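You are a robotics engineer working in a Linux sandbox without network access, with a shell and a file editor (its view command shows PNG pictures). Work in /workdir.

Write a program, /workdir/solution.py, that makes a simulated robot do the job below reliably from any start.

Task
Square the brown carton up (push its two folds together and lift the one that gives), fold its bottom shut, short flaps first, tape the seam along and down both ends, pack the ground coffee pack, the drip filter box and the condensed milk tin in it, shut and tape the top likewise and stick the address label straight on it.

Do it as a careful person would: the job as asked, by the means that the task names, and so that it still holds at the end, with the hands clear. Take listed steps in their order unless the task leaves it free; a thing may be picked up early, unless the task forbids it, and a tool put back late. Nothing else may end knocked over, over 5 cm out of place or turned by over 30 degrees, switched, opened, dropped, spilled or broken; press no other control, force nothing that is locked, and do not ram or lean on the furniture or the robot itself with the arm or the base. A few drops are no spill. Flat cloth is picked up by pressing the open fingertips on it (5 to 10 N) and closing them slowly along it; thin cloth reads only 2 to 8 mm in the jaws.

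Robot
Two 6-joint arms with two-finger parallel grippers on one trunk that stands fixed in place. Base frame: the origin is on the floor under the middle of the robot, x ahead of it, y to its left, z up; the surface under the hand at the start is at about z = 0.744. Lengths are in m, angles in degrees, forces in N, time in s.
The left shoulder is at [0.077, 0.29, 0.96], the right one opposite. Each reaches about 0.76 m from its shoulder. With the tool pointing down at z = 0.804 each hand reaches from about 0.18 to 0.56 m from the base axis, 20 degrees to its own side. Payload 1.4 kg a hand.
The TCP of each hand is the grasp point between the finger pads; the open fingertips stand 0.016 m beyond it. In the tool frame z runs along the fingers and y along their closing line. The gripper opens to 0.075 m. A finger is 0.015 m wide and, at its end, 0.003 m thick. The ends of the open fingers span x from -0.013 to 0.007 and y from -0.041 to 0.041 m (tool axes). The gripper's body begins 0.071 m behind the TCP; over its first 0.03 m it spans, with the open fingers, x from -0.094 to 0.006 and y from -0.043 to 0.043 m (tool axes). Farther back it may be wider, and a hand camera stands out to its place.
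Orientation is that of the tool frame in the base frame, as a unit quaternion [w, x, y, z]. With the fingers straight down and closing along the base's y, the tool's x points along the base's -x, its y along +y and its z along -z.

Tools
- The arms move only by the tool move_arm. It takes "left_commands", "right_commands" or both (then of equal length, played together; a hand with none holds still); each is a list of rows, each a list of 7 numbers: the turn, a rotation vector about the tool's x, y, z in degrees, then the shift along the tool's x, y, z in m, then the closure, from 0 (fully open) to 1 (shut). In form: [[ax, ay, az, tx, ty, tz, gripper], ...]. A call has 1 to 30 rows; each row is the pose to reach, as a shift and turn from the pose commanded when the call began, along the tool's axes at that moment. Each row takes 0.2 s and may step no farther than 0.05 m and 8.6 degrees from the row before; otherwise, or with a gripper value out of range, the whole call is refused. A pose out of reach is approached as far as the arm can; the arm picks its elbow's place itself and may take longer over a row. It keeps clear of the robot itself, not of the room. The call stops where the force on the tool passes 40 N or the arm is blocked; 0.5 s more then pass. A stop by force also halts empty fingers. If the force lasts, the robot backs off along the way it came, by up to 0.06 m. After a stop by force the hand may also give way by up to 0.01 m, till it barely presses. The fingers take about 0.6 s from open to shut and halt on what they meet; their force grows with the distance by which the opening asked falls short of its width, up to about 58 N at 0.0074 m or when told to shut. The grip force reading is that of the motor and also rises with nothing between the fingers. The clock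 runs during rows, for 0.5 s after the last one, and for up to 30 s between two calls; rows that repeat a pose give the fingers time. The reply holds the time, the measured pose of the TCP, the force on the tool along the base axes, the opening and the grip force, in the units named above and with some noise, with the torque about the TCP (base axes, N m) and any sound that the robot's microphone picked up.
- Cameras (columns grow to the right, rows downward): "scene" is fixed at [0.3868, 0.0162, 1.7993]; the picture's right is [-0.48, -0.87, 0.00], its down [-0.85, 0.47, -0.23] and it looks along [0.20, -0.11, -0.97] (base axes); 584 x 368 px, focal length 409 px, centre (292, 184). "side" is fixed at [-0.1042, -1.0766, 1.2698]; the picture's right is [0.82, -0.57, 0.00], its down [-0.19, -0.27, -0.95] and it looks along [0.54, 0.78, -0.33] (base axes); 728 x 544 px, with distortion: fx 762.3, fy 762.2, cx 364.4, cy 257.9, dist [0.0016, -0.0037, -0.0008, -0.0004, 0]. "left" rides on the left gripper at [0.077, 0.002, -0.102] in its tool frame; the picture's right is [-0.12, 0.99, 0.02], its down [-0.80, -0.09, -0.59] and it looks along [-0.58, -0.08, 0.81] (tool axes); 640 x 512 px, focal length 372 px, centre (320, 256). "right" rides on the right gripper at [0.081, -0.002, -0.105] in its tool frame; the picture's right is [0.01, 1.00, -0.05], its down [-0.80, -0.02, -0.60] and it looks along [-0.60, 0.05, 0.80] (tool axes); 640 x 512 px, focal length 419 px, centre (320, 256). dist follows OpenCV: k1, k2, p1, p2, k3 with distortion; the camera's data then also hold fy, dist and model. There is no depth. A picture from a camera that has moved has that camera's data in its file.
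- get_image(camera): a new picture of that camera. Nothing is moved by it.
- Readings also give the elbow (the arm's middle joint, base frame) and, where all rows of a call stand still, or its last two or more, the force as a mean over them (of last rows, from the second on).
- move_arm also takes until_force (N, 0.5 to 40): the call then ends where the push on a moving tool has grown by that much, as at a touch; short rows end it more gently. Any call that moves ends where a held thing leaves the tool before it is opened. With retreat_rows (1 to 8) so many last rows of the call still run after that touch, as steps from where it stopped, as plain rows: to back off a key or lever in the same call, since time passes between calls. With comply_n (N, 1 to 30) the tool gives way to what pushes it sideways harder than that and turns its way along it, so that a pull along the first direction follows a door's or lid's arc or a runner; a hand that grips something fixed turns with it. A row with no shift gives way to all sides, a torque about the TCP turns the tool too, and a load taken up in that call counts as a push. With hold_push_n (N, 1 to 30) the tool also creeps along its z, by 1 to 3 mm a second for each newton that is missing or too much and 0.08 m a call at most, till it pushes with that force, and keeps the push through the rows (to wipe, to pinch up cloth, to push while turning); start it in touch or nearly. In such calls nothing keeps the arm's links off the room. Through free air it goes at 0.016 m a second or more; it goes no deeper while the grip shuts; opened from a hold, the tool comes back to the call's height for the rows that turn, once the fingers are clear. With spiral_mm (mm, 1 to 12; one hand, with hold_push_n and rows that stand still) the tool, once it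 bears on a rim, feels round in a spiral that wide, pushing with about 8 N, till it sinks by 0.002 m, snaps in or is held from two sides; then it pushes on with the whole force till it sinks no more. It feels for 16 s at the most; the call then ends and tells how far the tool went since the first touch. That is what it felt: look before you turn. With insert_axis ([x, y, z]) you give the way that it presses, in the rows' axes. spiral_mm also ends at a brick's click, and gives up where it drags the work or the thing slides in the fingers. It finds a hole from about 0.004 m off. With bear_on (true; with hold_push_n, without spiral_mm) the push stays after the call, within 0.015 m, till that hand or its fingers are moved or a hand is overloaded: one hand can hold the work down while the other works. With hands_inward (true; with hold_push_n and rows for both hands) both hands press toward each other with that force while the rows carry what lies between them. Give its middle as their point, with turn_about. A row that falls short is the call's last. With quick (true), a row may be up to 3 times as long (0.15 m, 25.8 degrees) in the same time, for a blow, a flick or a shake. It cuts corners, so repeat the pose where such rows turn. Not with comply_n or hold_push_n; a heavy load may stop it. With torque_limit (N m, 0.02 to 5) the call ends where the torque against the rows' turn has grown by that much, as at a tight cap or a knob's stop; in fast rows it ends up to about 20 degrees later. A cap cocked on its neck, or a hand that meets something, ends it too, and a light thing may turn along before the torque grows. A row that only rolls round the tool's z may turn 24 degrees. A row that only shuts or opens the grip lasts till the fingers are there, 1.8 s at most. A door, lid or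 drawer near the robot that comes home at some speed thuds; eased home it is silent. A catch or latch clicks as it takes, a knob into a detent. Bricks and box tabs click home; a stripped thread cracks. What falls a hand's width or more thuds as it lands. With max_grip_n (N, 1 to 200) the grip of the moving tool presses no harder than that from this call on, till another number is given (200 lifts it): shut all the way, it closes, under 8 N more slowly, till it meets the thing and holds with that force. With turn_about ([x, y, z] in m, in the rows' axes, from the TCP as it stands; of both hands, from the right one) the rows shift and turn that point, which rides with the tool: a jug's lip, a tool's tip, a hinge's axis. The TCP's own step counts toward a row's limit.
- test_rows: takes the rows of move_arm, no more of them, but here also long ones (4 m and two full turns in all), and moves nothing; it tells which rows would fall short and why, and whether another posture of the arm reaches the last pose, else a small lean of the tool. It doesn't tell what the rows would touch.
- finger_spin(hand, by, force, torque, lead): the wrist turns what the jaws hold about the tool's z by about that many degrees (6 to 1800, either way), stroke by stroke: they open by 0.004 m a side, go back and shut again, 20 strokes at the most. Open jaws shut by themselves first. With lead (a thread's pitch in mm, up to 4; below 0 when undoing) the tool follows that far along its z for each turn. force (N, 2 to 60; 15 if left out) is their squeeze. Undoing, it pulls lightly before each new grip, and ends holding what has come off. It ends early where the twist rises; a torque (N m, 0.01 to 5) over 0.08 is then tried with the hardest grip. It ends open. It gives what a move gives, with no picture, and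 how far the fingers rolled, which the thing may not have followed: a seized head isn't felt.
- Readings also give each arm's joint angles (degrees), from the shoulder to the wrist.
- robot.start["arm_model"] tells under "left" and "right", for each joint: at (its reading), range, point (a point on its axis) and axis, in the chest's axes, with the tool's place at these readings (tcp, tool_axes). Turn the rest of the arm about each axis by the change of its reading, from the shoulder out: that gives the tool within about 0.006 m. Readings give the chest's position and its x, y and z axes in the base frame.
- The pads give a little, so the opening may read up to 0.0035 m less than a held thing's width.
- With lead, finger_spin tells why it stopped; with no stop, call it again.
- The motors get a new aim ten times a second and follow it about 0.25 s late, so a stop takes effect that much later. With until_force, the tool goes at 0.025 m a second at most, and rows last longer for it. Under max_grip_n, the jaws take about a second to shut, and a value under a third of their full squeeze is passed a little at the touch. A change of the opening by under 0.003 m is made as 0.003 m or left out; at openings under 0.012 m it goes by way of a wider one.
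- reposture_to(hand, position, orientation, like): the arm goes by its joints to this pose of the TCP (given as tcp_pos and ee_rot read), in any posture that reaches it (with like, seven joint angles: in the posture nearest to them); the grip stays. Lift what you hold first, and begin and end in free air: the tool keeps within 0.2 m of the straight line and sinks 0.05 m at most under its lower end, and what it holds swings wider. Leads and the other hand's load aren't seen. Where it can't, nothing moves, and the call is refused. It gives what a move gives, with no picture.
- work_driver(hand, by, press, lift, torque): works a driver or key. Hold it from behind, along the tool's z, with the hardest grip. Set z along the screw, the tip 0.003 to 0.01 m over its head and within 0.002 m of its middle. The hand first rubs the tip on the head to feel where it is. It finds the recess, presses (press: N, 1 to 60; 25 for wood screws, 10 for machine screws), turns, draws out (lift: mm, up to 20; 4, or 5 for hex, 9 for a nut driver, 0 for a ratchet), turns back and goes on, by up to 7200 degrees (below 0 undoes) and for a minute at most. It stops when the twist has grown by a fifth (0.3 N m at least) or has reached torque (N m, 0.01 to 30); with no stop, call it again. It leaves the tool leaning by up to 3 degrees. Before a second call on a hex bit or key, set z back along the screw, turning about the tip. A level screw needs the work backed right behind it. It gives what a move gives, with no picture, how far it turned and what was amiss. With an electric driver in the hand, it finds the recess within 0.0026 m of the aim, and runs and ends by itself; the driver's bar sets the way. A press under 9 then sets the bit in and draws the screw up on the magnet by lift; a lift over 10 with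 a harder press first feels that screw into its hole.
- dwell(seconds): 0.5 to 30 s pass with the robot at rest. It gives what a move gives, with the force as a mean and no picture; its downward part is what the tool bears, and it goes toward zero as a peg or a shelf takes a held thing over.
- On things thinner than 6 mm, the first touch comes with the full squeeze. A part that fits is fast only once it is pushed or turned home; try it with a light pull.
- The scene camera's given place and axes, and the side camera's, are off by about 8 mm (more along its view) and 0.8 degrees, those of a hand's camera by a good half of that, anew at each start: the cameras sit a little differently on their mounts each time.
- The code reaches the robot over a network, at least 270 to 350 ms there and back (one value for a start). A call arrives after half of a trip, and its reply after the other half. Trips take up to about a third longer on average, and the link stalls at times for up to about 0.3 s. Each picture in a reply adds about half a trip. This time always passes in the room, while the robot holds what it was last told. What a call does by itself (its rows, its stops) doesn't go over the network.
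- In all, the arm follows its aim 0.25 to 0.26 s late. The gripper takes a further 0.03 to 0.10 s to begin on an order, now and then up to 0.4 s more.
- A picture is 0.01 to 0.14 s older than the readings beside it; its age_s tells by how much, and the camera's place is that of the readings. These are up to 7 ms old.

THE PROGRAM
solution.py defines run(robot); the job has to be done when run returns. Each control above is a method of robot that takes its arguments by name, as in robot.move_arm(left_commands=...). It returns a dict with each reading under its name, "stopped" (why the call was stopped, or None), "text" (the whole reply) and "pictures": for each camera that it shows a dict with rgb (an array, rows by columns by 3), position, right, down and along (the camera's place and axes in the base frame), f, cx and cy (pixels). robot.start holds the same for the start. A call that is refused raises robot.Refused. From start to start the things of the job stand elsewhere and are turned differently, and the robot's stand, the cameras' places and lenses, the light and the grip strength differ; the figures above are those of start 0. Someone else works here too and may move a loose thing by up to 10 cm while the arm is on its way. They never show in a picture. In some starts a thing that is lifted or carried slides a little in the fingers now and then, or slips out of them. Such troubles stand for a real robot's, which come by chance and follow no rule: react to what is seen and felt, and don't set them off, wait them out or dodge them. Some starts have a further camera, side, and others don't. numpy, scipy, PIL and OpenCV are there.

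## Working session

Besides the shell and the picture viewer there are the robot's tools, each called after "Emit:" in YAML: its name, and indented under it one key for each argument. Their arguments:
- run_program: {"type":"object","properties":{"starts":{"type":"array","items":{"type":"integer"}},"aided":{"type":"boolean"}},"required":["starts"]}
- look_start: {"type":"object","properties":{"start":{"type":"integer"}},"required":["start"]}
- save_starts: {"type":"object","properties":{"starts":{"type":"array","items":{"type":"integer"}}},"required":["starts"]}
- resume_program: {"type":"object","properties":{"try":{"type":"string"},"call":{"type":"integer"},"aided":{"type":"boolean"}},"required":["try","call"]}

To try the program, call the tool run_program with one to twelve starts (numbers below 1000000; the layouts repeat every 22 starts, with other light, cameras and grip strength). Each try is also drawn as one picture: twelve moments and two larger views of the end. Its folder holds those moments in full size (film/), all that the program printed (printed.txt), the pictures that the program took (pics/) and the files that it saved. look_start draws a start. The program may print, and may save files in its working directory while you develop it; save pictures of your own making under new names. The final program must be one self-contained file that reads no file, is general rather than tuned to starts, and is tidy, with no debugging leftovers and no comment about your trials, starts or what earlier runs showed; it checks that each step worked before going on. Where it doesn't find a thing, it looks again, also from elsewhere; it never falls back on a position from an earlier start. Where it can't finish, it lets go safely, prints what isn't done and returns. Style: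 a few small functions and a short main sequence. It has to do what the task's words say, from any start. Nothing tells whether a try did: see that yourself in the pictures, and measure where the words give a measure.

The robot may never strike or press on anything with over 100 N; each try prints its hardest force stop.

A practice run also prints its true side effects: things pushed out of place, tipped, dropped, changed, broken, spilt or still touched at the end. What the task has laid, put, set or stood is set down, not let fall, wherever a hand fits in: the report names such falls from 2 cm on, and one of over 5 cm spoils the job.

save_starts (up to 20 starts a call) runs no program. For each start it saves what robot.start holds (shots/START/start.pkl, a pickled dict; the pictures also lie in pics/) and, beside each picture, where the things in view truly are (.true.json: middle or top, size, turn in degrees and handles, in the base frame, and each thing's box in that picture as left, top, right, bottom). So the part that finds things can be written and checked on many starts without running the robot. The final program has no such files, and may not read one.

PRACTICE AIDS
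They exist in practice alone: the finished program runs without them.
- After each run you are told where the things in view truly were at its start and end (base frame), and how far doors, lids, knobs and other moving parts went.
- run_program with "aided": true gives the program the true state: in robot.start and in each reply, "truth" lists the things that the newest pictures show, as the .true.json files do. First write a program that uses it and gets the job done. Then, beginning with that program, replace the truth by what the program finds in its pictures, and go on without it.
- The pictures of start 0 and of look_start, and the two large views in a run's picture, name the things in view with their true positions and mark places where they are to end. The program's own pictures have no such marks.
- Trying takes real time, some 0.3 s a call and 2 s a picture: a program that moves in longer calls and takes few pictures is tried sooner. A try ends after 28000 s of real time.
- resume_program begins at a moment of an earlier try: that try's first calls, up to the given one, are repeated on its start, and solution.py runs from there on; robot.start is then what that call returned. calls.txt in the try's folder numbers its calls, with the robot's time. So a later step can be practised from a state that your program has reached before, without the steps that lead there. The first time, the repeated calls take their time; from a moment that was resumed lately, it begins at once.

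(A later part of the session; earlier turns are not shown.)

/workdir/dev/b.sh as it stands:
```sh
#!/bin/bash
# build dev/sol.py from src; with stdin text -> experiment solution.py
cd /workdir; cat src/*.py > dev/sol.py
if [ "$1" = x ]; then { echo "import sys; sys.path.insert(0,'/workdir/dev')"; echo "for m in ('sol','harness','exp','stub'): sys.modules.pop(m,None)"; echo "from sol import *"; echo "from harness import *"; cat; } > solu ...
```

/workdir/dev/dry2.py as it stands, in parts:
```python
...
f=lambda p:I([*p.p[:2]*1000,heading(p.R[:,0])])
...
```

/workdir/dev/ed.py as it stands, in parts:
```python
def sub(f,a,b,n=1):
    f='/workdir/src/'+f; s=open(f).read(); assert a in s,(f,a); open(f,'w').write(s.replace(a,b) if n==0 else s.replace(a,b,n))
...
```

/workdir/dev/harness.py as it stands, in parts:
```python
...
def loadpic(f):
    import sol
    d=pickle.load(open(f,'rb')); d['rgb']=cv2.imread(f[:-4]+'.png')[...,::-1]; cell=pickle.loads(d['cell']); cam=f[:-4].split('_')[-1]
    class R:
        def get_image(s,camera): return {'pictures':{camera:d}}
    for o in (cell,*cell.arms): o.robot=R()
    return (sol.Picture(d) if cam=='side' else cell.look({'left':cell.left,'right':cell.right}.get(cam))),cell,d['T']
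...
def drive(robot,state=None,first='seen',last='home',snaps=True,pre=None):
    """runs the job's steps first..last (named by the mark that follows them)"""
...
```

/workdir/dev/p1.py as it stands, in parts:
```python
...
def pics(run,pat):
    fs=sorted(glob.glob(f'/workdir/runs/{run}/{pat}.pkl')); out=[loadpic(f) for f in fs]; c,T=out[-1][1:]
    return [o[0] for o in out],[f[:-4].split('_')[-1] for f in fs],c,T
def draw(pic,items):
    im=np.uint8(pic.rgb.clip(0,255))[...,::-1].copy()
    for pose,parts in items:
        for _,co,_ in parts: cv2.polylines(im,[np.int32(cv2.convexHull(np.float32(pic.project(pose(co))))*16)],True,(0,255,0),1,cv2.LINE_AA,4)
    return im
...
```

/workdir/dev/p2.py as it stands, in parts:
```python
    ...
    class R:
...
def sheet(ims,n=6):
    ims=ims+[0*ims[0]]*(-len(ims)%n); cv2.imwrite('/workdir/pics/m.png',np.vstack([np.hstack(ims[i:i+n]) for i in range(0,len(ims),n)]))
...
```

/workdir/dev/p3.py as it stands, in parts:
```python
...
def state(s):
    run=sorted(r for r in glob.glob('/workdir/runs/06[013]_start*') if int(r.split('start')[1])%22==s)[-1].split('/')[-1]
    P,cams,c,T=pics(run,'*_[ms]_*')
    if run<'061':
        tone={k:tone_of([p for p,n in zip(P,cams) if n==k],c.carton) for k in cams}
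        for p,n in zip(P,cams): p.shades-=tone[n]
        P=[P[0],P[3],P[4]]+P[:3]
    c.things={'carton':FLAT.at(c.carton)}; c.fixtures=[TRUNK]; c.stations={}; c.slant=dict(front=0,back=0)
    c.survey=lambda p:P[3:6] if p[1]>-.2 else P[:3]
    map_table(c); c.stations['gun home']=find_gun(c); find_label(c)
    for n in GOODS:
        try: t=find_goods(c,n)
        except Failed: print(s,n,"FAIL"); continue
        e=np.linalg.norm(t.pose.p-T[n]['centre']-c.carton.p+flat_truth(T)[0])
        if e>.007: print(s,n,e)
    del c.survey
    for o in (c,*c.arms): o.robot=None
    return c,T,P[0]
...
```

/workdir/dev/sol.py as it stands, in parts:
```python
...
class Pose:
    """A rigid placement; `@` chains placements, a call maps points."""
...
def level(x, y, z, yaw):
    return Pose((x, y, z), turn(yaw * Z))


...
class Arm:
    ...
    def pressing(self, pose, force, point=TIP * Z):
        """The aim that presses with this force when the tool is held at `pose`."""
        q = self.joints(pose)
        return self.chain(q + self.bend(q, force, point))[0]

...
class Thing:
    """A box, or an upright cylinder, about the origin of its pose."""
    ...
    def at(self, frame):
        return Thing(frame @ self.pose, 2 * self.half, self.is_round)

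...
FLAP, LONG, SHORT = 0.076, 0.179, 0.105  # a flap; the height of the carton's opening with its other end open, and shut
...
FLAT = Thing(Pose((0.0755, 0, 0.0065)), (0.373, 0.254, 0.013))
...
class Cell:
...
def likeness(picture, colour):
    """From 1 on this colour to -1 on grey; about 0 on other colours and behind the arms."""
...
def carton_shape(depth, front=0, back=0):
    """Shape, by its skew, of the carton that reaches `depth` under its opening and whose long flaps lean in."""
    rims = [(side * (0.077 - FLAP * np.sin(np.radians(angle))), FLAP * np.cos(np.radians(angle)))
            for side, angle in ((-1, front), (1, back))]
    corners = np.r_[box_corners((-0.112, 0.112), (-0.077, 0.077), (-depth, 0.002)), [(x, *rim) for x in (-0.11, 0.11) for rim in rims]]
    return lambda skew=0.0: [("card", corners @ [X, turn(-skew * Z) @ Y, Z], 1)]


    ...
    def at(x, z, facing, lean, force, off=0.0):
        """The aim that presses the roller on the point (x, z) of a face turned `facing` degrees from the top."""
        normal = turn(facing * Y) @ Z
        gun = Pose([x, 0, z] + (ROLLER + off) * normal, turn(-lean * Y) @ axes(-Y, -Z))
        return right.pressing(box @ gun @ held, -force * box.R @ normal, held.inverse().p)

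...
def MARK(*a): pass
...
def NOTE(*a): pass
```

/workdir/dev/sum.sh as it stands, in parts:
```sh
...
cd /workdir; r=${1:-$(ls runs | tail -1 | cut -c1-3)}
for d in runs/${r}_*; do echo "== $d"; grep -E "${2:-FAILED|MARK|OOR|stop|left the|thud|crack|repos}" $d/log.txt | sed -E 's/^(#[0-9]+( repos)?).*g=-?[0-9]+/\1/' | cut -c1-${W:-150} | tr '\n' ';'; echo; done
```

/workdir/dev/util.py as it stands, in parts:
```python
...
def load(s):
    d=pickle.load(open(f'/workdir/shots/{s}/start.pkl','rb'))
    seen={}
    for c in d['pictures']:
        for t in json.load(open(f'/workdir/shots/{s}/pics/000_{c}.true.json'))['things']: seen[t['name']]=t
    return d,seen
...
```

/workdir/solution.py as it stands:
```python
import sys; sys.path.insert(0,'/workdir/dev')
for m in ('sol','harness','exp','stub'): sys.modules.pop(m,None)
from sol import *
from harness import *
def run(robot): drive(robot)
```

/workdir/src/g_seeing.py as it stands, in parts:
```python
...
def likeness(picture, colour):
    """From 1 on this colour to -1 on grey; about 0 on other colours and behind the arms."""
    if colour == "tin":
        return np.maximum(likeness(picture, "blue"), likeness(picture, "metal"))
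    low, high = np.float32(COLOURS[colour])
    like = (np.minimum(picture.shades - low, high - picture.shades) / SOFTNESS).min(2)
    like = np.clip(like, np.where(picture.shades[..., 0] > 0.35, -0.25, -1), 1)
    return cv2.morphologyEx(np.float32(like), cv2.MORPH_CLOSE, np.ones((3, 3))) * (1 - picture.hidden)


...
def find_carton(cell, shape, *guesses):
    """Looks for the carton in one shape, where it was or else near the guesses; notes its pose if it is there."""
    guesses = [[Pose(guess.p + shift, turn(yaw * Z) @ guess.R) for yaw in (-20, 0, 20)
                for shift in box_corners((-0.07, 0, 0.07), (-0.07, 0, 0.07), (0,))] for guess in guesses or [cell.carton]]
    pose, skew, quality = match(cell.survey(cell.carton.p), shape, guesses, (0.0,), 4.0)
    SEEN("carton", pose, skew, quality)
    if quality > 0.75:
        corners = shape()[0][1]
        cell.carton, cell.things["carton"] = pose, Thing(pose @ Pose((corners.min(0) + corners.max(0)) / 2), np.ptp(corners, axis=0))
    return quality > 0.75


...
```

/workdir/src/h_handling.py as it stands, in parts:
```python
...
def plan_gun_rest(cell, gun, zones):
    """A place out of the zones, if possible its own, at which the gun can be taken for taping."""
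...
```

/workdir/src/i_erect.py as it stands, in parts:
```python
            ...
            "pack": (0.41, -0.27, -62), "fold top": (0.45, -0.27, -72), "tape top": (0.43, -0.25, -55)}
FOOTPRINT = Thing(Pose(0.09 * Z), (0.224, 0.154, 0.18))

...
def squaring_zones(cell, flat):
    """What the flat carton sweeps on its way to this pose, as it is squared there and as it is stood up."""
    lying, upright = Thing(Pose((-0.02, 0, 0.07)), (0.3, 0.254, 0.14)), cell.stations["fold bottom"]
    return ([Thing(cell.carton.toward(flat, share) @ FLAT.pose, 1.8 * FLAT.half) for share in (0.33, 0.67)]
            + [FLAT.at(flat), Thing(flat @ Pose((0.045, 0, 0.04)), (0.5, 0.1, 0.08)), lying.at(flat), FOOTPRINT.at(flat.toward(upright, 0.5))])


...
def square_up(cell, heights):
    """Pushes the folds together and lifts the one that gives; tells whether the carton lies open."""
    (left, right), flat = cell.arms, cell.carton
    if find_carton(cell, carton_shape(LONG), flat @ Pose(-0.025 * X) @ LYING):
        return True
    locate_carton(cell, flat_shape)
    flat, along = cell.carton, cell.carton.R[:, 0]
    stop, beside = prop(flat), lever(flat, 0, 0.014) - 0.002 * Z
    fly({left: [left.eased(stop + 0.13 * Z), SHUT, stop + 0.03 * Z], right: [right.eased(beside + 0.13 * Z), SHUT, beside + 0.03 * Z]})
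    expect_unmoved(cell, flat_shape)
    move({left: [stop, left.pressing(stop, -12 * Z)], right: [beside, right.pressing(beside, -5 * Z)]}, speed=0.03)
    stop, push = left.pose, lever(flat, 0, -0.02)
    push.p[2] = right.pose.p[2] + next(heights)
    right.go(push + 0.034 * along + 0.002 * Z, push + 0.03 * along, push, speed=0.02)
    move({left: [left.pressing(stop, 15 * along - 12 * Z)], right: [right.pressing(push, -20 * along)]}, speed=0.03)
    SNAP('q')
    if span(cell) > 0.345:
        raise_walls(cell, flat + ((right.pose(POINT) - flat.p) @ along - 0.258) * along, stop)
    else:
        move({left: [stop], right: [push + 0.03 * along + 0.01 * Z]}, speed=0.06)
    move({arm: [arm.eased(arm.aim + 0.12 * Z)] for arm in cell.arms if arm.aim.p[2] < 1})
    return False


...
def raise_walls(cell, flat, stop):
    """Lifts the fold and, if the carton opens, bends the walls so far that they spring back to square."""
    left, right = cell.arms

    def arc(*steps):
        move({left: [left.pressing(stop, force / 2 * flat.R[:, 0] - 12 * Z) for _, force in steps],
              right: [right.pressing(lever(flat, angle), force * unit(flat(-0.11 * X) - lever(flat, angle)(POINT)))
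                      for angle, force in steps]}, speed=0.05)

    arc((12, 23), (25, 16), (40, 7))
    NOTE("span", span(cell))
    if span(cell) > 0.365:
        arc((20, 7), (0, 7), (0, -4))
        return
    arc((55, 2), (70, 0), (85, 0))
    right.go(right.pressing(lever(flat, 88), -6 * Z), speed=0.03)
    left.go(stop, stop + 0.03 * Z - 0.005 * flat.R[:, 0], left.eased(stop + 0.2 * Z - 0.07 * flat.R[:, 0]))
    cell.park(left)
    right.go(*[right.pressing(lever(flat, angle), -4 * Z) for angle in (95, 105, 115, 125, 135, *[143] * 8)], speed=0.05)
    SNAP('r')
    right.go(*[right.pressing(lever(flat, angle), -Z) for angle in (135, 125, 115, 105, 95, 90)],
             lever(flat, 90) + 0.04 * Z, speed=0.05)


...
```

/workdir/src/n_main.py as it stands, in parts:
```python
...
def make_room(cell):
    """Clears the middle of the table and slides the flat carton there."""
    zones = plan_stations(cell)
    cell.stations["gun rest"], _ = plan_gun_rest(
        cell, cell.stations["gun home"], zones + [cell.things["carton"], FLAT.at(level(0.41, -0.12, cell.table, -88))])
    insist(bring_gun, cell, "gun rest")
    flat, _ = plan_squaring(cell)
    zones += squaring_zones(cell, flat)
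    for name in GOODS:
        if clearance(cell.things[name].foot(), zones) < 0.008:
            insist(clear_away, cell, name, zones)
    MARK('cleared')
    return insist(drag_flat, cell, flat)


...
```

Emit:
run_program:
  starts: [69,38,39,40,42,43]
  aided: true

```text
start 69: the program ran to its end; ended at 358 s after 197 calls; force stops 0; side effects: none; picture: runs/063_start69/film.png
truly, at the start (base frame, m): brown carton middle [0.365, -0.091, 0.751], turned -83.0 degrees; ground coffee pack middle [0.311, 0.262, 0.77], turned -73.0 degrees; brown carton inside top [0.32, -0.096, 0.827], turned -83.0 degrees; drip filter box middle [0.309, 0.133, 0.784], turned -24.0 degrees; condensed milk tin middle [0.382, 0.287, 0.777], turned -39.0 degrees; address label middle [0.615, 0.224, 0.824], turned -56.0 degrees; brown carton left bottom flap middle [0.276, -0.066, 0.757], turned to 0.0 degrees (shut 90.0, open 0.0); brown carton left wall middle [0.36, -0.056, 0.757], turned to 2.0 degrees (shut 90.0, open 0.0); brown carton front bottom flap middle [0.276, -0.102, 0.751], turned to 0.0 degrees (shut 90.0, open 0.0); brown carton left top flap middle [0.445, -0.046, 0.757], turned to 0.0 degrees (shut 90.0, open 0.0); brown carton back bottom flap middle [0.295, -0.251, 0.76], turned to 0.0 degrees (shut 90.0, open 0.0); brown carton back wall middle [0.383, -0.24, 0.76], turned to 178.0 degrees (shut 90.0, open 0.0); brown carton front top flap middle [0.453, -0.08, 0.751], turned to 0.0 degrees (shut 90.0, open 0.0); brown carton right bottom flap middle [0.303, -0.285, 0.753], turned to -0.0 degrees (shut 90.0, open 0.0); brown carton right wall middle [0.387, -0.275, 0.753], turned to 2.0 degrees (shut 90.0, open 0.0); brown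 carton back top flap middle [0.471, -0.229, 0.76], turned to 0.0 degrees (shut 90.0, open 0.0)
truly, at the end (base frame, m): brown carton middle [0.349, -0.19, 0.875], turned -72.0 degrees; ground coffee pack middle [0.311, 0.262, 0.77], turned -73.0 degrees; brown carton inside top [0.422, -0.167, 0.92], turned -72.0 degrees; drip filter box middle [0.309, 0.133, 0.784], turned -24.0 degrees; condensed milk tin middle [0.382, 0.287, 0.777], turned -39.0 degrees; address label middle [0.615, 0.224, 0.824], turned -56.0 degrees; brown carton front bottom flap middle [0.349, -0.19, 0.964], turned to 0.4 degrees (shut 90.0, open 0.0); brown carton left bottom flap middle [0.391, -0.072, 0.96], turned to -0.0 degrees (shut 90.0, open 0.0); brown carton right bottom flap middle [0.458, -0.286, 0.96], turned to 0.0 degrees (shut 90.0, open 0.0); brown carton left wall middle [0.391, -0.072, 0.875], turned to 80.4 degrees (shut 90.0, open 0.0); brown carton front top flap middle [0.349, -0.19, 0.787], turned to 1.2 degrees (shut 90.0, open 0.0); brown carton back bottom flap middle [0.501, -0.167, 0.964], turned to -1.3 degrees (shut 90.0, open 0.0); brown carton right wall middle [0.458, -0.286, 0.875], turned to 80.4 degrees (shut 90.0, open 0.0); brown carton back wall middle [0.501, -0.168, 0.875], turned to 99.6 degrees (shut 90.0, open 0.0); brown carton left top flap middle [0.391, -0.072, 0.79], turned to -0.0 degrees (shut 90.0, open 0.0); brown carton right top flap middle [0.458, -0.286, 0.79], turned to 0.0 degrees (shut 90.0, open 0.0)
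truly, parts that move: brown carton left bottom flap turns from 90 (shut) to 0 (open) degrees: 0 at the start, 0 to 0 on the way, -0 at the end; brown carton left wall turns from 90 (shut) to 0 (open) degrees: 2 at the start, 2 to 135 on the way, 80.4 at the end; brown carton front bottom flap turns from 90 (shut) to 0 (open) degrees: 0 at the start, 0 to 0.4 on the way, 0.4 at the end; brown carton left top flap turns from 90 (shut) to 0 (open) degrees: 0 at the start, 0 to 0 on the way, -0 at the end; brown carton back bottom flap turns from 90 (shut) to 0 (open) degrees: 0 at the start, -12.5 to 0.1 on the way, -1.3 at the end; brown carton back wall turns from 90 (shut) to 0 (open) degrees: 178 at the start, 45 to 178 on the way, 99.6 at the end; brown carton front top flap turns from 90 (shut) to 0 (open) degrees: 0 at the start, 0 to 1.2 on the way, 1.2 at the end; brown carton right bottom flap turns from 90 (shut) to 0 (open) degrees: -0 at the start, -0 to -0 on the way, 0 at the end
FAILED the carton does not look as it should

start 38: the program ran to its end; ended at 401 s after 216 calls; force stops 1, the hardest at 43 N; side effects: none; picture: runs/063_start38/film.png
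truly, at the start (base frame, m): brown carton middle [0.436, -0.097, 0.736], turned -79.0 degrees; ground coffee pack middle [0.423, 0.283, 0.755], turned -97.0 degrees; brown carton inside top [0.392, -0.106, 0.813], turned -79.0 degrees; drip filter box middle [0.523, 0.223, 0.767], turned 29.0 degrees; condensed milk tin middle [0.456, 0.076, 0.765], turned 147.0 degrees; address label middle [0.669, 0.129, 0.81], turned -115.0 degrees; brown carton left bottom flap middle [0.346, -0.08, 0.743], turned to 0.0 degrees (shut 90.0, open 0.0); brown carton front bottom flap middle [0.349, -0.115, 0.736], turned to 0.0 degrees (shut 90.0, open 0.0); brown carton left wall middle [0.429, -0.063, 0.743], turned to 2.0 degrees (shut 90.0, open 0.0); brown carton back bottom flap middle [0.379, -0.262, 0.745], turned to 0.0 degrees (shut 90.0, open 0.0); brown carton left top flap middle [0.512, -0.046, 0.743], turned to 0.0 degrees (shut 90.0, open 0.0); brown carton back wall middle [0.466, -0.244, 0.745], turned to 178.0 degrees (shut 90.0, open 0.0); brown carton front top flap middle [0.523, -0.08, 0.736], turned to 0.0 degrees (shut 90.0, open 0.0); brown carton right bottom flap middle [0.39, -0.296, 0.739], turned to -0.0 degrees (shut 90.0, open 0.0); brown carton right wall middle [0.473, -0.279, 0.739], turned to 2.0 degrees (shut 90.0, open 0.0); brown carton back top flap middle [0.553, -0.227, 0.745], turned to 0.0 degrees (shut 90.0, open 0.0)
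truly, at the end (base frame, m): brown carton middle [0.359, -0.193, 0.861], turned -72.0 degrees; ground coffee pack middle [0.423, 0.283, 0.755], turned -97.0 degrees; brown carton inside top [0.432, -0.169, 0.906], turned -72.0 degrees; drip filter box middle [0.523, 0.223, 0.767], turned 29.0 degrees; condensed milk tin middle [0.59, 0.272, 0.765], turned 81.0 degrees; address label middle [0.669, 0.129, 0.81], turned -115.0 degrees; brown carton front bottom flap middle [0.359, -0.193, 0.95], turned to 1.3 degrees (shut 90.0, open 0.0); brown carton left bottom flap middle [0.401, -0.076, 0.946], turned to 0.1 degrees (shut 90.0, open 0.0); brown carton right bottom flap middle [0.468, -0.289, 0.946], turned to -0.1 degrees (shut 90.0, open 0.0); brown carton left wall middle [0.401, -0.076, 0.861], turned to 79.6 degrees (shut 90.0, open 0.0); brown carton back bottom flap middle [0.511, -0.172, 0.95], turned to -0.1 degrees (shut 90.0, open 0.0); brown carton front top flap middle [0.359, -0.193, 0.772], turned to 1.4 degrees (shut 90.0, open 0.0); brown carton right wall middle [0.469, -0.289, 0.861], turned to 79.6 degrees (shut 90.0, open 0.0); brown carton back wall middle [0.511, -0.172, 0.861], turned to 100.4 degrees (shut 90.0, open 0.0); brown carton left top flap middle [0.401, -0.077, 0.776], turned to 1.3 degrees (shut 90.0, open 0.0); brown carton right top flap middle [0.468, -0.289, 0.776], turned to 0.4 degrees (shut 90.0, open 0.0)
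truly, parts that move: brown carton left bottom flap turns from 90 (shut) to 0 (open) degrees: 0 at the start, 0 to 0.1 on the way, 0.1 at the end; brown carton front bottom flap turns from 90 (shut) to 0 (open) degrees: 0 at the start, 0 to 1.3 on the way, 1.3 at the end; brown carton left wall turns from 90 (shut) to 0 (open) degrees: 2 at the start, 2 to 135 on the way, 79.6 at the end; brown carton back bottom flap turns from 90 (shut) to 0 (open) degrees: 0 at the start, -12.2 to 0.2 on the way, -0.1 at the end; brown carton left top flap turns from 90 (shut) to 0 (open) degrees: 0 at the start, 0 to 7.9 on the way, 1.3 at the end; brown carton back wall turns from 90 (shut) to 0 (open) degrees: 178 at the start, 45 to 178 on the way, 100.4 at the end; brown carton front top flap turns from 90 (shut) to 0 (open) degrees: 0 at the start, 0 to 1.4 on the way, 1.4 at the end; brown carton right bottom flap turns from 90 (shut) to 0 (open) degrees: -0 at the start, -0.1 to -0 on the way, -0.1 at the end
FAILED the carton does not look as it should

start 39: the program ran to its end; ended at 361 s after 196 calls; force stops 0; side effects: none; picture: runs/063_start39/film.png
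truly, at the start (base frame, m): brown carton middle [0.48, -0.105, 0.738], turned -97.0 degrees; ground coffee pack middle [0.375, 0.138, 0.755], turned 78.0 degrees; brown carton inside top [0.435, -0.099, 0.814], turned -97.0 degrees; drip filter box middle [0.534, 0.084, 0.768], turned 177.0 degrees; condensed milk tin middle [0.467, 0.259, 0.766], turned 166.0 degrees; address label middle [0.639, 0.089, 0.811], turned -97.0 degrees; brown carton front bottom flap middle [0.392, -0.094, 0.738], turned to 0.0 degrees (shut 90.0, open 0.0); brown carton back bottom flap middle [0.374, -0.243, 0.747], turned to 0.0 degrees (shut 90.0, open 0.0); brown carton left bottom flap middle [0.4, -0.06, 0.744], turned to 0.0 degrees (shut 90.0, open 0.0); brown carton right bottom flap middle [0.373, -0.278, 0.74], turned to -0.0 degrees (shut 90.0, open 0.0); brown carton back wall middle [0.462, -0.253, 0.747], turned to 178.0 degrees (shut 90.0, open 0.0); brown carton left wall middle [0.484, -0.07, 0.744], turned to 2.0 degrees (shut 90.0, open 0.0); brown carton right wall middle [0.458, -0.288, 0.74], turned to 2.0 degrees (shut 90.0, open 0.0); brown carton front top flap middle [0.568, -0.115, 0.738], turned to 0.0 degrees (shut 90.0, open 0.0); brown carton back top flap middle [0.55, -0.264, 0.747], turned to 0.0 degrees (shut 90.0, open 0.0); brown carton left top flap middle [0.568, -0.08, 0.744], turned to 0.0 degrees (shut 90.0, open 0.0)
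truly, at the end (base frame, m): brown carton middle [0.442, -0.174, 0.738], turned -94.0 degrees; ground coffee pack middle [0.375, 0.138, 0.755], turned 78.0 degrees; brown carton inside top [0.397, -0.17, 0.814], turned -94.0 degrees; drip filter box middle [0.534, 0.084, 0.768], turned 177.0 degrees; condensed milk tin middle [0.467, 0.259, 0.766], turned 166.0 degrees; address label middle [0.639, 0.089, 0.811], turned -97.0 degrees; brown carton left wall middle [0.445, -0.139, 0.744], turned to 2.0 degrees (shut 90.0, open 0.0); red tape gun middle [0.455, -0.56, 0.765], turned 20.0 degrees; brown carton left bottom flap middle [0.36, -0.132, 0.744], turned to 0.0 degrees (shut 90.0, open 0.0); brown carton left top flap middle [0.529, -0.145, 0.744], turned to 0.0 degrees (shut 90.0, open 0.0); brown carton right wall middle [0.428, -0.358, 0.74], turned to 2.0 degrees (shut 90.0, open 0.0); brown carton front bottom flap middle [0.353, -0.167, 0.738], turned to 0.0 degrees (shut 90.0, open 0.0); brown carton back wall middle [0.43, -0.323, 0.747], turned to 178.0 degrees (shut 90.0, open 0.0); brown carton right top flap middle [0.512, -0.365, 0.74], turned to -0.0 degrees (shut 90.0, open 0.0); brown carton right bottom flap middle [0.343, -0.352, 0.74], turned to -0.0 degrees (shut 90.0, open 0.0); brown carton front top flap middle [0.53, -0.18, 0.738], turned to 0.0 degrees (shut 90.0, open 0.0)
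truly, parts that move: brown carton front bottom flap turns from 90 (shut) to 0 (open) degrees: 0 at the start, 0 to 0 on the way, 0 at the end; brown carton back bottom flap turns from 90 (shut) to 0 (open) degrees: 0 at the start, 0 to 0 on the way, 0 at the end; brown carton left bottom flap turns from 90 (shut) to 0 (open) degrees: 0 at the start, 0 to 0 on the way, 0 at the end; brown carton right bottom flap turns from 90 (shut) to 0 (open) degrees: -0 at the start, -0 to -0 on the way, -0 at the end; brown carton back wall turns from 90 (shut) to 0 (open) degrees: 178 at the start, 178 to 178 on the way, 178 at the end; brown carton left wall turns from 90 (shut) to 0 (open) degrees: 2 at the start, 2 to 2 on the way, 2 at the end; brown carton right wall turns from 90 (shut) to 0 (open) degrees: 2 at the start, 2 to 2 on the way, 2 at the end; brown carton front top flap turns from 90 (shut) to 0 (open) degrees: 0 at the start, 0 to 0 on the way, 0 at the end
FAILED it did not work

start 40: the program ran to its end; ended at 343 s after 186 calls; force stops 0; side effects: none; picture: runs/063_start40/film.png
truly, at the start (base frame, m): brown carton middle [0.459, -0.114, 0.733], turned -81.0 degrees; ground coffee pack middle [0.484, 0.262, 0.752], turned 146.0 degrees; brown carton inside top [0.415, -0.121, 0.809], turned -81.0 degrees; drip filter box middle [0.456, 0.131, 0.763], turned -86.0 degrees; condensed milk tin middle [0.604, 0.228, 0.758], turned -127.0 degrees; address label middle [0.674, 0.119, 0.806], turned -95.0 degrees; brown carton left bottom flap middle [0.37, -0.092, 0.739], turned to 0.0 degrees (shut 90.0, open 0.0); brown carton front bottom flap middle [0.371, -0.128, 0.733], turned to 0.0 degrees (shut 90.0, open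 0.0); brown carton left wall middle [0.454, -0.079, 0.739], turned to 2.0 degrees (shut 90.0, open 0.0); brown carton back bottom flap middle [0.394, -0.276, 0.742], turned to 0.0 degrees (shut 90.0, open 0.0); brown carton right bottom flap middle [0.403, -0.31, 0.735], turned to -0.0 degrees (shut 90.0, open 0.0); brown carton back wall middle [0.482, -0.262, 0.742], turned to 178.0 degrees (shut 90.0, open 0.0); brown carton left top flap middle [0.538, -0.067, 0.739], turned to 0.0 degrees (shut 90.0, open 0.0); brown carton front top flap middle [0.547, -0.101, 0.733], turned to 0.0 degrees (shut 90.0, open 0.0); brown carton right wall middle [0.487, -0.297, 0.735], turned to 2.0 degrees (shut 90.0, open 0.0); brown carton back top flap middle [0.569, -0.249, 0.742], turned to 0.0 degrees (shut 90.0, open 0.0)
truly, at the end (base frame, m): brown carton middle [0.372, -0.191, 0.857], turned -71.0 degrees; ground coffee pack middle [0.484, 0.262, 0.752], turned 146.0 degrees; brown carton inside top [0.444, -0.166, 0.902], turned -71.0 degrees; drip filter box middle [0.419, 0.205, 0.763], turned -29.0 degrees; condensed milk tin middle [0.604, 0.228, 0.758], turned -127.0 degrees; address label middle [0.674, 0.119, 0.806], turned -95.0 degrees; brown carton front bottom flap middle [0.372, -0.191, 0.946], turned to 0.2 degrees (shut 90.0, open 0.0); brown carton left bottom flap middle [0.411, -0.074, 0.942], turned to 0.0 degrees (shut 90.0, open 0.0); brown carton right bottom flap middle [0.484, -0.286, 0.942], turned to -0.0 degrees (shut 90.0, open 0.0); brown carton left wall middle [0.411, -0.074, 0.857], turned to 78.8 degrees (shut 90.0, open 0.0); brown carton front top flap middle [0.373, -0.191, 0.769], turned to 1.4 degrees (shut 90.0, open 0.0);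 brown carton back bottom flap middle [0.523, -0.169, 0.946], turned to 0.4 degrees (shut 90.0, open 0.0); brown carton right wall middle [0.484, -0.286, 0.857], turned to 78.8 degrees (shut 90.0, open 0.0); brown carton left top flap middle [0.411, -0.075, 0.773], turned to 1.3 degrees (shut 90.0, open 0.0); brown carton back wall middle [0.524, -0.169, 0.857], turned to 101.2 degrees (shut 90.0, open 0.0); brown carton right top flap middle [0.484, -0.286, 0.773], turned to -0.0 degrees (shut 90.0, open 0.0)
truly, parts that move: brown carton left bottom flap turns from 90 (shut) to 0 (open) degrees: 0 at the start, 0 to 0 on the way, 0 at the end; brown carton front bottom flap turns from 90 (shut) to 0 (open) degrees: 0 at the start, 0 to 0.2 on the way, 0.2 at the end; brown carton left wall turns from 90 (shut) to 0 (open) degrees: 2 at the start, 2 to 135 on the way, 78.8 at the end; brown carton back bottom flap turns from 90 (shut) to 0 (open) degrees: 0 at the start, -11.7 to 0.4 on the way, 0.4 at the end; brown carton right bottom flap turns from 90 (shut) to 0 (open) degrees: -0 at the start, -0 to -0 on the way, -0 at the end; brown carton back wall turns from 90 (shut) to 0 (open) degrees: 178 at the start, 45 to 178 on the way, 101.2 at the end; brown carton left top flap turns from 90 (shut) to 0 (open) degrees: 0 at the start, 0 to 1.3 on the way, 1.3 at the end; brown carton front top flap turns from 90 (shut) to 0 (open) degrees: 0 at the start, 0 to 1.4 on the way, 1.4 at the end
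FAILED the carton does not look as it should

start 42: the program ran to its end; ended at 285 s after 163 calls; force stops 0; side effects: none; picture: runs/063_start42/film.png
truly, at the start (base frame, m): brown carton middle [0.425, -0.043, 0.747], turned -68.0 degrees; ground coffee pack middle [0.29, 0.207, 0.765], turned 89.0 degrees; brown carton inside top [0.384, -0.059, 0.823], turned -68.0 degrees; drip filter box middle [0.411, 0.2, 0.779], turned 178.0 degrees; condensed milk tin middle [0.397, 0.399, 0.775], turned -83.0 degrees; address label middle [0.594, 0.256, 0.82], turned -80.0 degrees; brown carton left bottom flap middle [0.334, -0.042, 0.753], turned to 0.0 degrees (shut 90.0, open 0.0); brown carton front bottom flap middle [0.343, -0.076, 0.747], turned to 0.0 degrees (shut 90.0, open 0.0); brown carton left wall middle [0.412, -0.01, 0.753], turned to 2.0 degrees (shut 90.0, open 0.0); brown carton back bottom flap middle [0.398, -0.215, 0.756], turned to 0.0 degrees (shut 90.0, open 0.0); brown carton right bottom flap middle [0.415, -0.246, 0.749], turned to -0.0 degrees (shut 90.0, open 0.0); label feeder middle [0.62, 0.26, 0.782], turned -80.0 degrees; brown carton back wall middle [0.481, -0.182, 0.756], turned to 178.0 degrees (shut 90.0, open 0.0); brown carton left top flap middle [0.491, 0.021, 0.753], turned to 0.0 degrees (shut 90.0, open 0.0); brown carton front top flap middle [0.508, -0.01, 0.747], turned to 0.0 degrees (shut 90.0, open 0.0); brown carton right wall middle [0.494, -0.215, 0.749], turned to 2.0 degrees (shut 90.0, open 0.0)
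truly, at the end (base frame, m): brown carton middle [0.364, -0.211, 0.871], turned -73.0 degrees; ground coffee pack middle [0.29, 0.207, 0.765], turned 89.0 degrees; brown carton inside top [0.437, -0.189, 0.916], turned -73.0 degrees; drip filter box middle [0.411, 0.2, 0.779], turned 178.0 degrees; condensed milk tin middle [0.397, 0.399, 0.775], turned -83.0 degrees; address label middle [0.594, 0.256, 0.82], turned -80.0 degrees; brown carton front bottom flap middle [0.364, -0.211, 0.96], turned to 0.2 degrees (shut 90.0, open 0.0); brown carton left bottom flap middle [0.407, -0.092, 0.956], turned to 0.0 degrees (shut 90.0, open 0.0); brown carton right bottom flap middle [0.472, -0.307, 0.956], turned to -0.0 degrees (shut 90.0, open 0.0); brown carton left wall middle [0.407, -0.092, 0.871], turned to 81.5 degrees (shut 90.0, open 0.0); brown carton front top flap middle [0.364, -0.211, 0.783], turned to 1.4 degrees (shut 90.0, open 0.0); brown carton back bottom flap middle [0.516, -0.188, 0.96], turned to -0.9 degrees (shut 90.0, open 0.0); brown carton right wall middle [0.472, -0.307, 0.871], turned to 81.5 degrees (shut 90.0, open 0.0); brown carton left top flap middle [0.407, -0.092, 0.787], turned to 0.0 degrees (shut 90.0, open 0.0); brown carton back wall middle [0.515, -0.188, 0.871], turned to 98.5 degrees (shut 90.0, open 0.0); brown carton right top flap middle [0.472, -0.307, 0.787], turned to -0.0 degrees (shut 90.0, open 0.0)
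truly, parts that move: brown carton left bottom flap turns from 90 (shut) to 0 (open) degrees: 0 at the start, 0 to 0 on the way, 0 at the end; brown carton front bottom flap turns from 90 (shut) to 0 (open) degrees: 0 at the start, 0 to 0.2 on the way, 0.2 at the end; brown carton left wall turns from 90 (shut) to 0 (open) degrees: 2 at the start, 2 to 135 on the way, 81.5 at the end; brown carton back bottom flap turns from 90 (shut) to 0 (open) degrees: 0 at the start, -12.8 to 0 on the way, -0.9 at the end; brown carton right bottom flap turns from 90 (shut) to 0 (open) degrees: -0 at the start, -0 to -0 on the way, -0 at the end; brown carton back wall turns from 90 (shut) to 0 (open) degrees: 178 at the start, 45 to 178 on the way, 98.5 at the end; brown carton left top flap turns from 90 (shut) to 0 (open) degrees: 0 at the start, 0 to 0 on the way, 0 at the end; brown carton front top flap turns from 90 (shut) to 0 (open) degrees: 0 at the start, 0 to 1.4 on the way, 1.4 at the end
FAILED the carton does not look as it should

start 43: the program ran to its end; ended at 365 s after 190 calls; force stops 0; side effects: none; picture: runs/063_start43/film.png
truly, at the start (base frame, m): brown carton middle [0.474, -0.053, 0.739], turned -32.0 degrees; ground coffee pack middle [0.399, 0.219, 0.758], turned 76.0 degrees; brown carton inside top [0.45, -0.091, 0.815], turned -32.0 degrees; drip filter box middle [0.528, 0.171, 0.772], turned 21.0 degrees; condensed milk tin middle [0.486, 0.331, 0.766], turned -1.0 degrees; address label middle [0.641, 0.156, 0.812], turned -86.0 degrees; brown carton left bottom flap middle [0.399, -0.107, 0.745], turned to 0.0 degrees (shut 90.0, open 0.0); brown carton front bottom flap middle [0.427, -0.128, 0.739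], turned to 0.0 degrees (shut 90.0, open 0.0); brown carton left wall middle [0.444, -0.034, 0.745], turned to 2.0 degrees (shut 90.0, open 0.0); brown carton left top flap middle [0.488, 0.038, 0.745], turned to 0.0 degrees (shut 90.0, open 0.0); brown carton front top flap middle [0.52, 0.023, 0.739], turned to 0.0 degrees (shut 90.0, open 0.0); brown carton back bottom flap middle [0.555, -0.207, 0.748], turned to 0.0 degrees (shut 90.0, open 0.0); brown carton back wall middle [0.601, -0.131, 0.748], turned to 178.0 degrees (shut 90.0, open 0.0); brown carton right bottom flap middle [0.587, -0.222, 0.741], turned to -0.0 degrees (shut 90.0, open 0.0)
truly, at the end (base frame, m): brown carton middle [0.354, -0.199, 0.863], turned -72.0 degrees; ground coffee pack middle [0.399, 0.219, 0.758], turned 76.0 degrees; brown carton inside top [0.427, -0.175, 0.908], turned -72.0 degrees; drip filter box middle [0.528, 0.171, 0.772], turned 21.0 degrees; condensed milk tin middle [0.486, 0.331, 0.766], turned -1.0 degrees; address label middle [0.641, 0.156, 0.812], turned -86.0 degrees; brown carton front bottom flap middle [0.354, -0.198, 0.952], turned to 0.9 degrees (shut 90.0, open 0.0); brown carton left bottom flap middle [0.397, -0.084, 0.948], turned to 0.0 degrees (shut 90.0, open 0.0); brown carton right bottom flap middle [0.463, -0.297, 0.948], turned to -0.0 degrees (shut 90.0, open 0.0); brown carton left wall middle [0.397, -0.084, 0.863], turned to 78.0 degrees (shut 90.0, open 0.0); brown carton back bottom flap middle [0.507, -0.182, 0.952], turned to -1.3 degrees (shut 90.0, open 0.0); brown carton front top flap middle [0.355, -0.198, 0.775], turned to 1.4 degrees (shut 90.0, open 0.0); brown carton right wall middle [0.464, -0.297, 0.863], turned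 to 78.0 degrees (shut 90.0, open 0.0); brown carton back wall middle [0.507, -0.183, 0.863], turned to 102.0 degrees (shut 90.0, open 0.0); brown carton left top flap middle [0.397, -0.085, 0.778], turned to 1.2 degrees (shut 90.0, open 0.0); brown carton right top flap middle [0.463, -0.297, 0.778], turned to 0.0 degrees (shut 90.0, open 0.0)
truly, parts that move: brown carton left bottom flap turns from 90 (shut) to 0 (open) degrees: 0 at the start, 0 to 0 on the way, 0 at the end; brown carton front bottom flap turns from 90 (shut) to 0 (open) degrees: 0 at the start, 0 to 0.9 on the way, 0.9 at the end; brown carton left wall turns from 90 (shut) to 0 (open) degrees: 2 at the start, 2 to 135 on the way, 78 at the end; brown carton left top flap turns from 90 (shut) to 0 (open) degrees: 0 at the start, 0 to 10.8 on the way, 1.2 at the end; brown carton front top flap turns from 90 (shut) to 0 (open) degrees: 0 at the start, 0 to 1.4 on the way, 1.4 at the end; brown carton back bottom flap turns from 90 (shut) to 0 (open) degrees: 0 at the start, -12.6 to 0 on the way, -1.3 at the end; brown carton back wall turns from 90 (shut) to 0 (open) degrees: 178 at the start, 45 to 178 on the way, 102 at the end; brown carton right bottom flap turns from 90 (shut) to 0 (open) degrees: -0 at the start, -0 to -0 on the way, -0 at the end
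FAILED the carton does not look as it should
```

```bash
cd /workdir && for s in 69 38 40 42 43; do echo -n "$s: "; grep -E "MARK|NOTE|stopped|heard" runs/063_start$s/log.txt | sed -E 's/^(#[0-9]+).*g=-?[0-9]+/\1/' | uniq | cut -c1-75 | tr -s ' ' | tr '\n' ';'; echo; done;  grep "SEEN carton" runs/063_start69/log.txt | tail -7 | head -4;  grep "SEEN carton" runs/063_start39/log.txt | cut -c1-40;  sed -n '/MARK cleared/,$p' runs/063_start39/log.txt | cut -c1-120 | sed -n 11,15p
```

```text
69: MARK cal 48;MARK seen 76;MARK cleared 95;MARK room 109; NOTE span 0.352;MARK tube 170; NOTE raising 0.628; NOTE STOPPED stand_up the carton does not look as it should;MARK end 197;
38: MARK cal 49;MARK seen 77;MARK cleared 131;MARK room 144;#158 stopped in row 9 (left hand): the force on the tool passed its limit a; NOTE STOPPED square_up stopped in row 9 (left hand): the force on the too; NOTE span 0.35;MARK tube 189; NOTE raising 0.477; NOTE STOPPED stand_up the carton does not look as it should;MARK end 216;
40: MARK cal 51;MARK seen 79;MARK cleared 116;MARK room 130; NOTE span 0.352;MARK tube 159; NOTE raising 0.189; NOTE STOPPED stand_up the carton does not look as it should;MARK end 186;
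42: MARK cal 48;MARK seen 76;MARK cleared 95;MARK room 108; NOTE span 0.348;MARK tube 136; NOTE raising 0.581; NOTE STOPPED stand_up the carton does not look as it should;MARK end 163;
43: MARK cal 48;MARK seen 76;MARK cleared 94;MARK room 117; NOTE span 0.366; NOTE span 0.35;MARK tube 163; NOTE raising 0.085; NOTE STOPPED stand_up the carton does not look as it should;MARK end 190;
  SEEN carton 457,-124 -86 0 q=0.97 err -74,3,-57/2 [454,-126,751 yaw -88 tilt 0] lw=2
  SEEN carton 402,-102 -88 1 q=0.95 err 2,-2,-3/1 [447,-97,751 yaw -89 tilt 0] lw=87
  SEEN carton 401,-100 -88 2 q=0.95 err 0,-2,-3/1 [447,-97,751 yaw -89 tilt 0] lw=87
  SEEN carton 431,-177 -71 10 q=0.72 err 2,3,3/1 [349,-190,875 yaw -72 tilt 90] bbf=-1 ftf=1 lw=80
  SEEN carton 476,-107 -96 0 q=0.96 err 
  SEEN carton 438,-177 -94 0 q=0.97 err 
  SEEN carton 386,-219 -93 10 q=0.47 err
  SEEN carton 437,-177 -94 0 q=0.97 err 
  SEEN carton 387,-220 -93 10 q=0.47 err
  SEEN carton 438,-178 -94 0 q=0.97 err 
  SEEN carton 386,-220 -93 10 q=0.47 err
  SEEN carton 438,-177 -94 0 q=0.97 err 
  SEEN carton 385,-219 -92 10 q=0.47 err
  SEEN carton 437,-177 -94 0 q=0.96 err 
  SEEN carton 386,-219 -93 10 q=0.47 err
  SEEN carton 438,-177 -94 0 q=0.97 err 
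  SEEN carton 438,-177 -94 0 q=0.97 err -73,3,-57/1 [442,-174,738 yaw -95 tilt 0] lw=2
MARK room 110
#111 l 190,161,1090 d=0,0,0/0 F=0,2,-1 g=75 | r 195,-256,1069 d=-1,2,0/0 F=1,-1,2 g=75
  SEEN carton 386,-219 -93 10 q=0.47 err -29,70,-5/2 [442,-174,738 yaw -95 tilt 0] lw=2
#115 l 191,161,1090 d=1,0,0/1 F=0,0,-1 g=75 | r 196,-256,1069 d=0,1,-1/1 F=-1,-2,-3 g=75
```

```bash
cd /workdir && for s in 39 69 43; do echo "== $s $(grep gauge runs/063_start$s/log.txt)"; grep -B3 "^   q " runs/063_start$s/log.txt | grep -v '^--' | sed -E 's/ g=0//g; s/tilt 0\].*//' | head -12; done; grep -A0 "^#158" runs/063_start38/log.txt | cut -c1-110; cd dev; python3 - <<'E'
from p2 import *
fs=sorted(glob.glob('/workdir/runs/063_start69/*.pkl'))[-3:]
o=[loadpic(f) for f in fs]; c=o[-1][1]
from exp import true_box
class p: T=o[-1][2]
B=level(.431,-.177,c.table+LONG,-71)
ims=[cv2.resize(draw(x[0],[(B,carton_shape(LONG)(10))]),(330,240)) for x in o]+[cv2.resize(np.uint8(likeness(x[0],'card')*127+128)[...,None].repeat(3,2),(330,240)) for x in o]
sheet(ims,3)
E
```

```text
== 39 gauge -6,-1,0
#122 l 440,-45,747 d=2,-15,17/5 F=-1,2,17 | r 412,-451,762 d=-5,15,16/5 F=1,-2,21
#123 r 418,-425,768 d=0,3,-1/1 F=4,-2,-1
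#124 l 437,-56,749 d=3,19,5/4 F=7,15,17 | r 413,-368,791 d=-1,1,0/1 F=-2,1,2
   q [442,-174,738 yaw -95 
#139 l 440,-45,747 d=1,-15,17/5 F=-2,1,16 | r 415,-453,762 d=-4,14,16/4 F=1,-1,21
#140 r 418,-427,770 d=-1,1,-1/1 F=4,-3,-2
#141 l 436,-55,749 d=4,20,6/4 F=0,16,16 | r 414,-369,792 d=-1,1,0/0 F=1,0,0
   q [442,-174,738 yaw -95 
#156 l 439,-46,747 d=0,-16,18/5 F=2,1,18 | r 413,-453,761 d=-6,13,16/4 F=1,-2,20
#157 r 419,-426,764 d=0,1,-1/1 F=5,-4,-2
#158 l 435,-53,749 d=3,23,5/4 F=8,18,22 | r 414,-368,788 d=-1,2,0/1 F=-4,3,1
   q [442,-174,738 yaw -94 
== 69 gauge 2,3,-8
#121 l 438,7,750 d=0,-14,16/5 F=2,0,16 | r 469,-405,762 d=-6,8,13/3 F=0,-1,17
#122 r 471,-374,768 d=0,1,-1/0 F=6,-4,-2
#123 l 438,-2,752 d=1,20,0/4 F=0,18,20 | r 457,-314,788 d=-3,1,-2/1 F=0,0,-1
   q [454,-126,751 yaw -88 
#137 l 440,9,750 d=1,-13,16/5 F=2,0,18 | r 469,-404,761 d=-6,7,12/3 F=-6,2,16
#138 r 471,-373,769 d=-1,1,-1/0 F=6,-3,-1
#139 l 438,2,752 d=0,21,0/4 F=2,19,20 | r 458,-313,791 d=-2,1,-1/1 F=-4,1,1
   q [454,-126,751 yaw -88 
#154 l 440,9,750 d=1,-13,16/4 F=0,1,16 | r 468,-405,762 d=-6,7,13/3 F=2,-2,17
#155 r 473,-376,764 d=2,-2,-2/1 F=6,-5,-2
#156 l 438,2,752 d=0,22,0/5 F=1,19,19 | r 475,-367,763 d=15,-54,-24/16 F=5,-26,6
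   q [454,-114,751 yaw -87 
== 43 gauge 1,-6,-1
#129 l 496,44,748 d=-1,-12,18/5 F=-4,2,18 | r 427,-366,751 d=0,3,5/2 F=3,-3,11
#130 r 433,-336,757 d=-1,-4,-1/1 F=4,-6,0
#131 l 492,36,749 d=10,24,7/4 F=4,21,23 | r 433,-328,757 d=-2,-48,-22/14 F=-2,-27,6
   q [479,-66,739 yaw -100 
#146 l 499,54,748 d=1,-13,18/5 F=2,0,18 | r 431,-356,751 d=0,3,5/2 F=2,-3,10
#147 r 436,-327,757 d=-1,-5,-2/1 F=2,-6,-1
#148 l 496,45,749 d=10,23,7/4 F=2,21,20 | r 436,-319,758 d=-3,-49,-23/15 F=-2,-28,6
   q [479,-57,739 yaw -100 
#158 l 482,45,746 d=26,21,29/5 F=6,5,12 g=0 | r 412,-330,754 d=-7,-49,-24/15 F=0,-2,0 g=0 stopped in row 9 (le
```

View /workdir/pics/m.png

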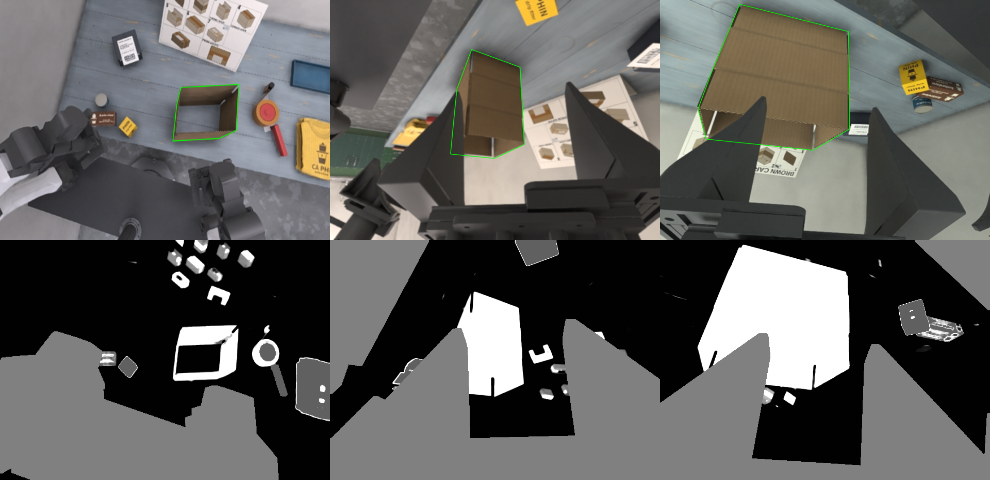

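```bash
cd /workdir/dev && python3 - <<'E'
from ed import *
sub('g_seeing.py','''    return cv2.morphologyEx(np.float32(like), cv2.MORPH_CLOSE''','''    if colour == "card":
        like = np.maximum(like, 1.5 * ndimage.binary_fill_holes(ndimage.binary_closing(like > 0, iterations=3)) - 1)
    return cv2.morphologyEx(np.float32(like), cv2.MORPH_CLOSE''')
sub('g_seeing.py','quality > 0.75','quality > 0.68',0)
sub('i_erect.py','Thing(flat @ Pose((0.045, 0, 0.04)), (0.5, 0.1, 0.08))','SQUARING_HANDS.at(flat)')
sub('i_erect.py','FOOTPRINT = ','SQUARING_HANDS = Thing(Pose((0.075, 0.02, 0.04)), (0.56, 0.12, 0.08))\nFOOTPRINT = ')
sub('n_main.py','''    cell.stations["gun rest"], _ = plan_gun_rest(
        cell, cell.stations["gun home"], zones + [cell.things["carton"], FLAT.at(level(0.41, -0.12, cell.table, -88))])
''','''    squaring = [zone.at(level(0.43, -0.13, cell.table, -95)) for zone in (FLAT, SQUARING_HANDS)]
    cell.stations["gun rest"], _ = plan_gun_rest(cell, cell.stations["gun home"], [*zones, *squaring, cell.things["carton"]])
''')
sub('i_erect.py','left.pressing(stop, 15 * along - 12 * Z)','left.pressing(stop, 12 * along - 10 * Z)')
sub('i_erect.py','force / 2 * flat.R[:, 0] - 12 * Z','force / 2 * flat.R[:, 0] - 10 * Z')
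sub('i_erect.py','arc((12, 23), (25, 16), (40, 7))','arc((12, 24), (25, 18), (40, 7))')
sub('h_handling.py','tries=5','tries=7')
s=open('p3.py').read()
s=s.replace("P,cams,c,T=pics(run,'*_[ms]_*')","""if run<'063': P,cams,c,T=pics(run,'*_[ms]_*')
    else:
        n=pickle.load(open(f'/workdir/runs/{run}/st/state_cal.pkl','rb'))['n']; o=[loadpic(f) for f in sorted(glob.glob(f'/workdir/runs/{run}/*.pkl')) if n<int(f.split('/')[-1][:3])<=n+8]
        P=[x[0] for x in o]; c,T=o[-1][1:]""")
open('p3.py','w').write(s)
E
./b.sh; python3 p3.py; OMP_NUM_THREADS=1 python3 dry2.py 0 1 7 8 13 14 17 21 | cut -c1-130
```

```text
4 condensed milk tin 0.008698322964385835
9 condensed milk tin 0.007592048705527641
19 ground coffee pack 0.007950011819769107
19 drip filter box 0.011852012418611642
19 condensed milk tin 0.007031181450812623
0 (14s) rest 550,-550,30 m0.59; flat 390,-160,-104 m0.48; [lying: rq5-4@slide:1341 rq3-4@tip_over:1360]; grou:l460,-50,160; cond:l
1 (18s) rest 550,-550,30 m0.75; flat 450,-120,-88 m0.26; grou:l435,200,80; cond:l535,275,0; [lying: rq5-4@slide:1341 rq3-4@tip_ove
7 (15s) rest 550,-550,30 m0.65; flat 430,-120,-104 m0.33; grou:l435,175,80; [lying: rq5-4@slide:1341 rq3-5@tip_over:1360]; [uprigh
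8 (17s) rest 550,-600,20 m-0.11; flat 410,-160,-96 m0.30; drip:l660,200,160; raising 0.30; [lying: rq5-4@slide:1341 rq3-4@tip_over
13 (27s) rest 150,-625,-40 m-0.04; flat 410,-100,-112 m0.23; grou:l535,175,60; cond:l585,275,60; [room: rtrunk-22@drag_flat:1247];
14 (19s) rest 550,-575,30 m0.67; flat 450,-40,-112 m0.11; grou:l460,250,60; drip:l660,225,140; [lying: rq3-3@slide:1341]; grou:l43
17 (19s) rest 450,-600,20 m0.72; flat 410,-100,-112 m0.23; grou:l560,275,80; drip:l410,175,0; [lying: rq3-4@slide:1341]; grou:l385
21 (17s) rest 575,-500,40 m0.70; flat 410,-220,-104 m0.18; [tube: lq2-5@square_up:1265 lq3-3@park:659]; raising 0.18; [lying: rq3-
```

```bash
cd /workdir
dev/b.sh x <<'E'
def run(robot): drive(robot)
E
cat > dev/sum.sh <<'E'
#!/bin/bash
# sum.sh [runprefix] [pattern]: notable log lines of all starts of a run
cd /workdir; r=${1:-$(ls runs | tail -1 | cut -c1-3)}
for d in runs/${r}*; do echo -n "${d#*start}: "; grep -E "${2:-FAILED|MARK|NOTE|OOR|leant|thud|crack}" $d/log.txt | sed -E 's/^(#[0-9]+( repos)?).*g=-?[0-9]+/\1/; s/MARK |NOTE //' | uniq | cut -c1-${W:-90} | tr -s ' ' | tr '\n' ';'; echo; done
E
```

```text
(no output)
```

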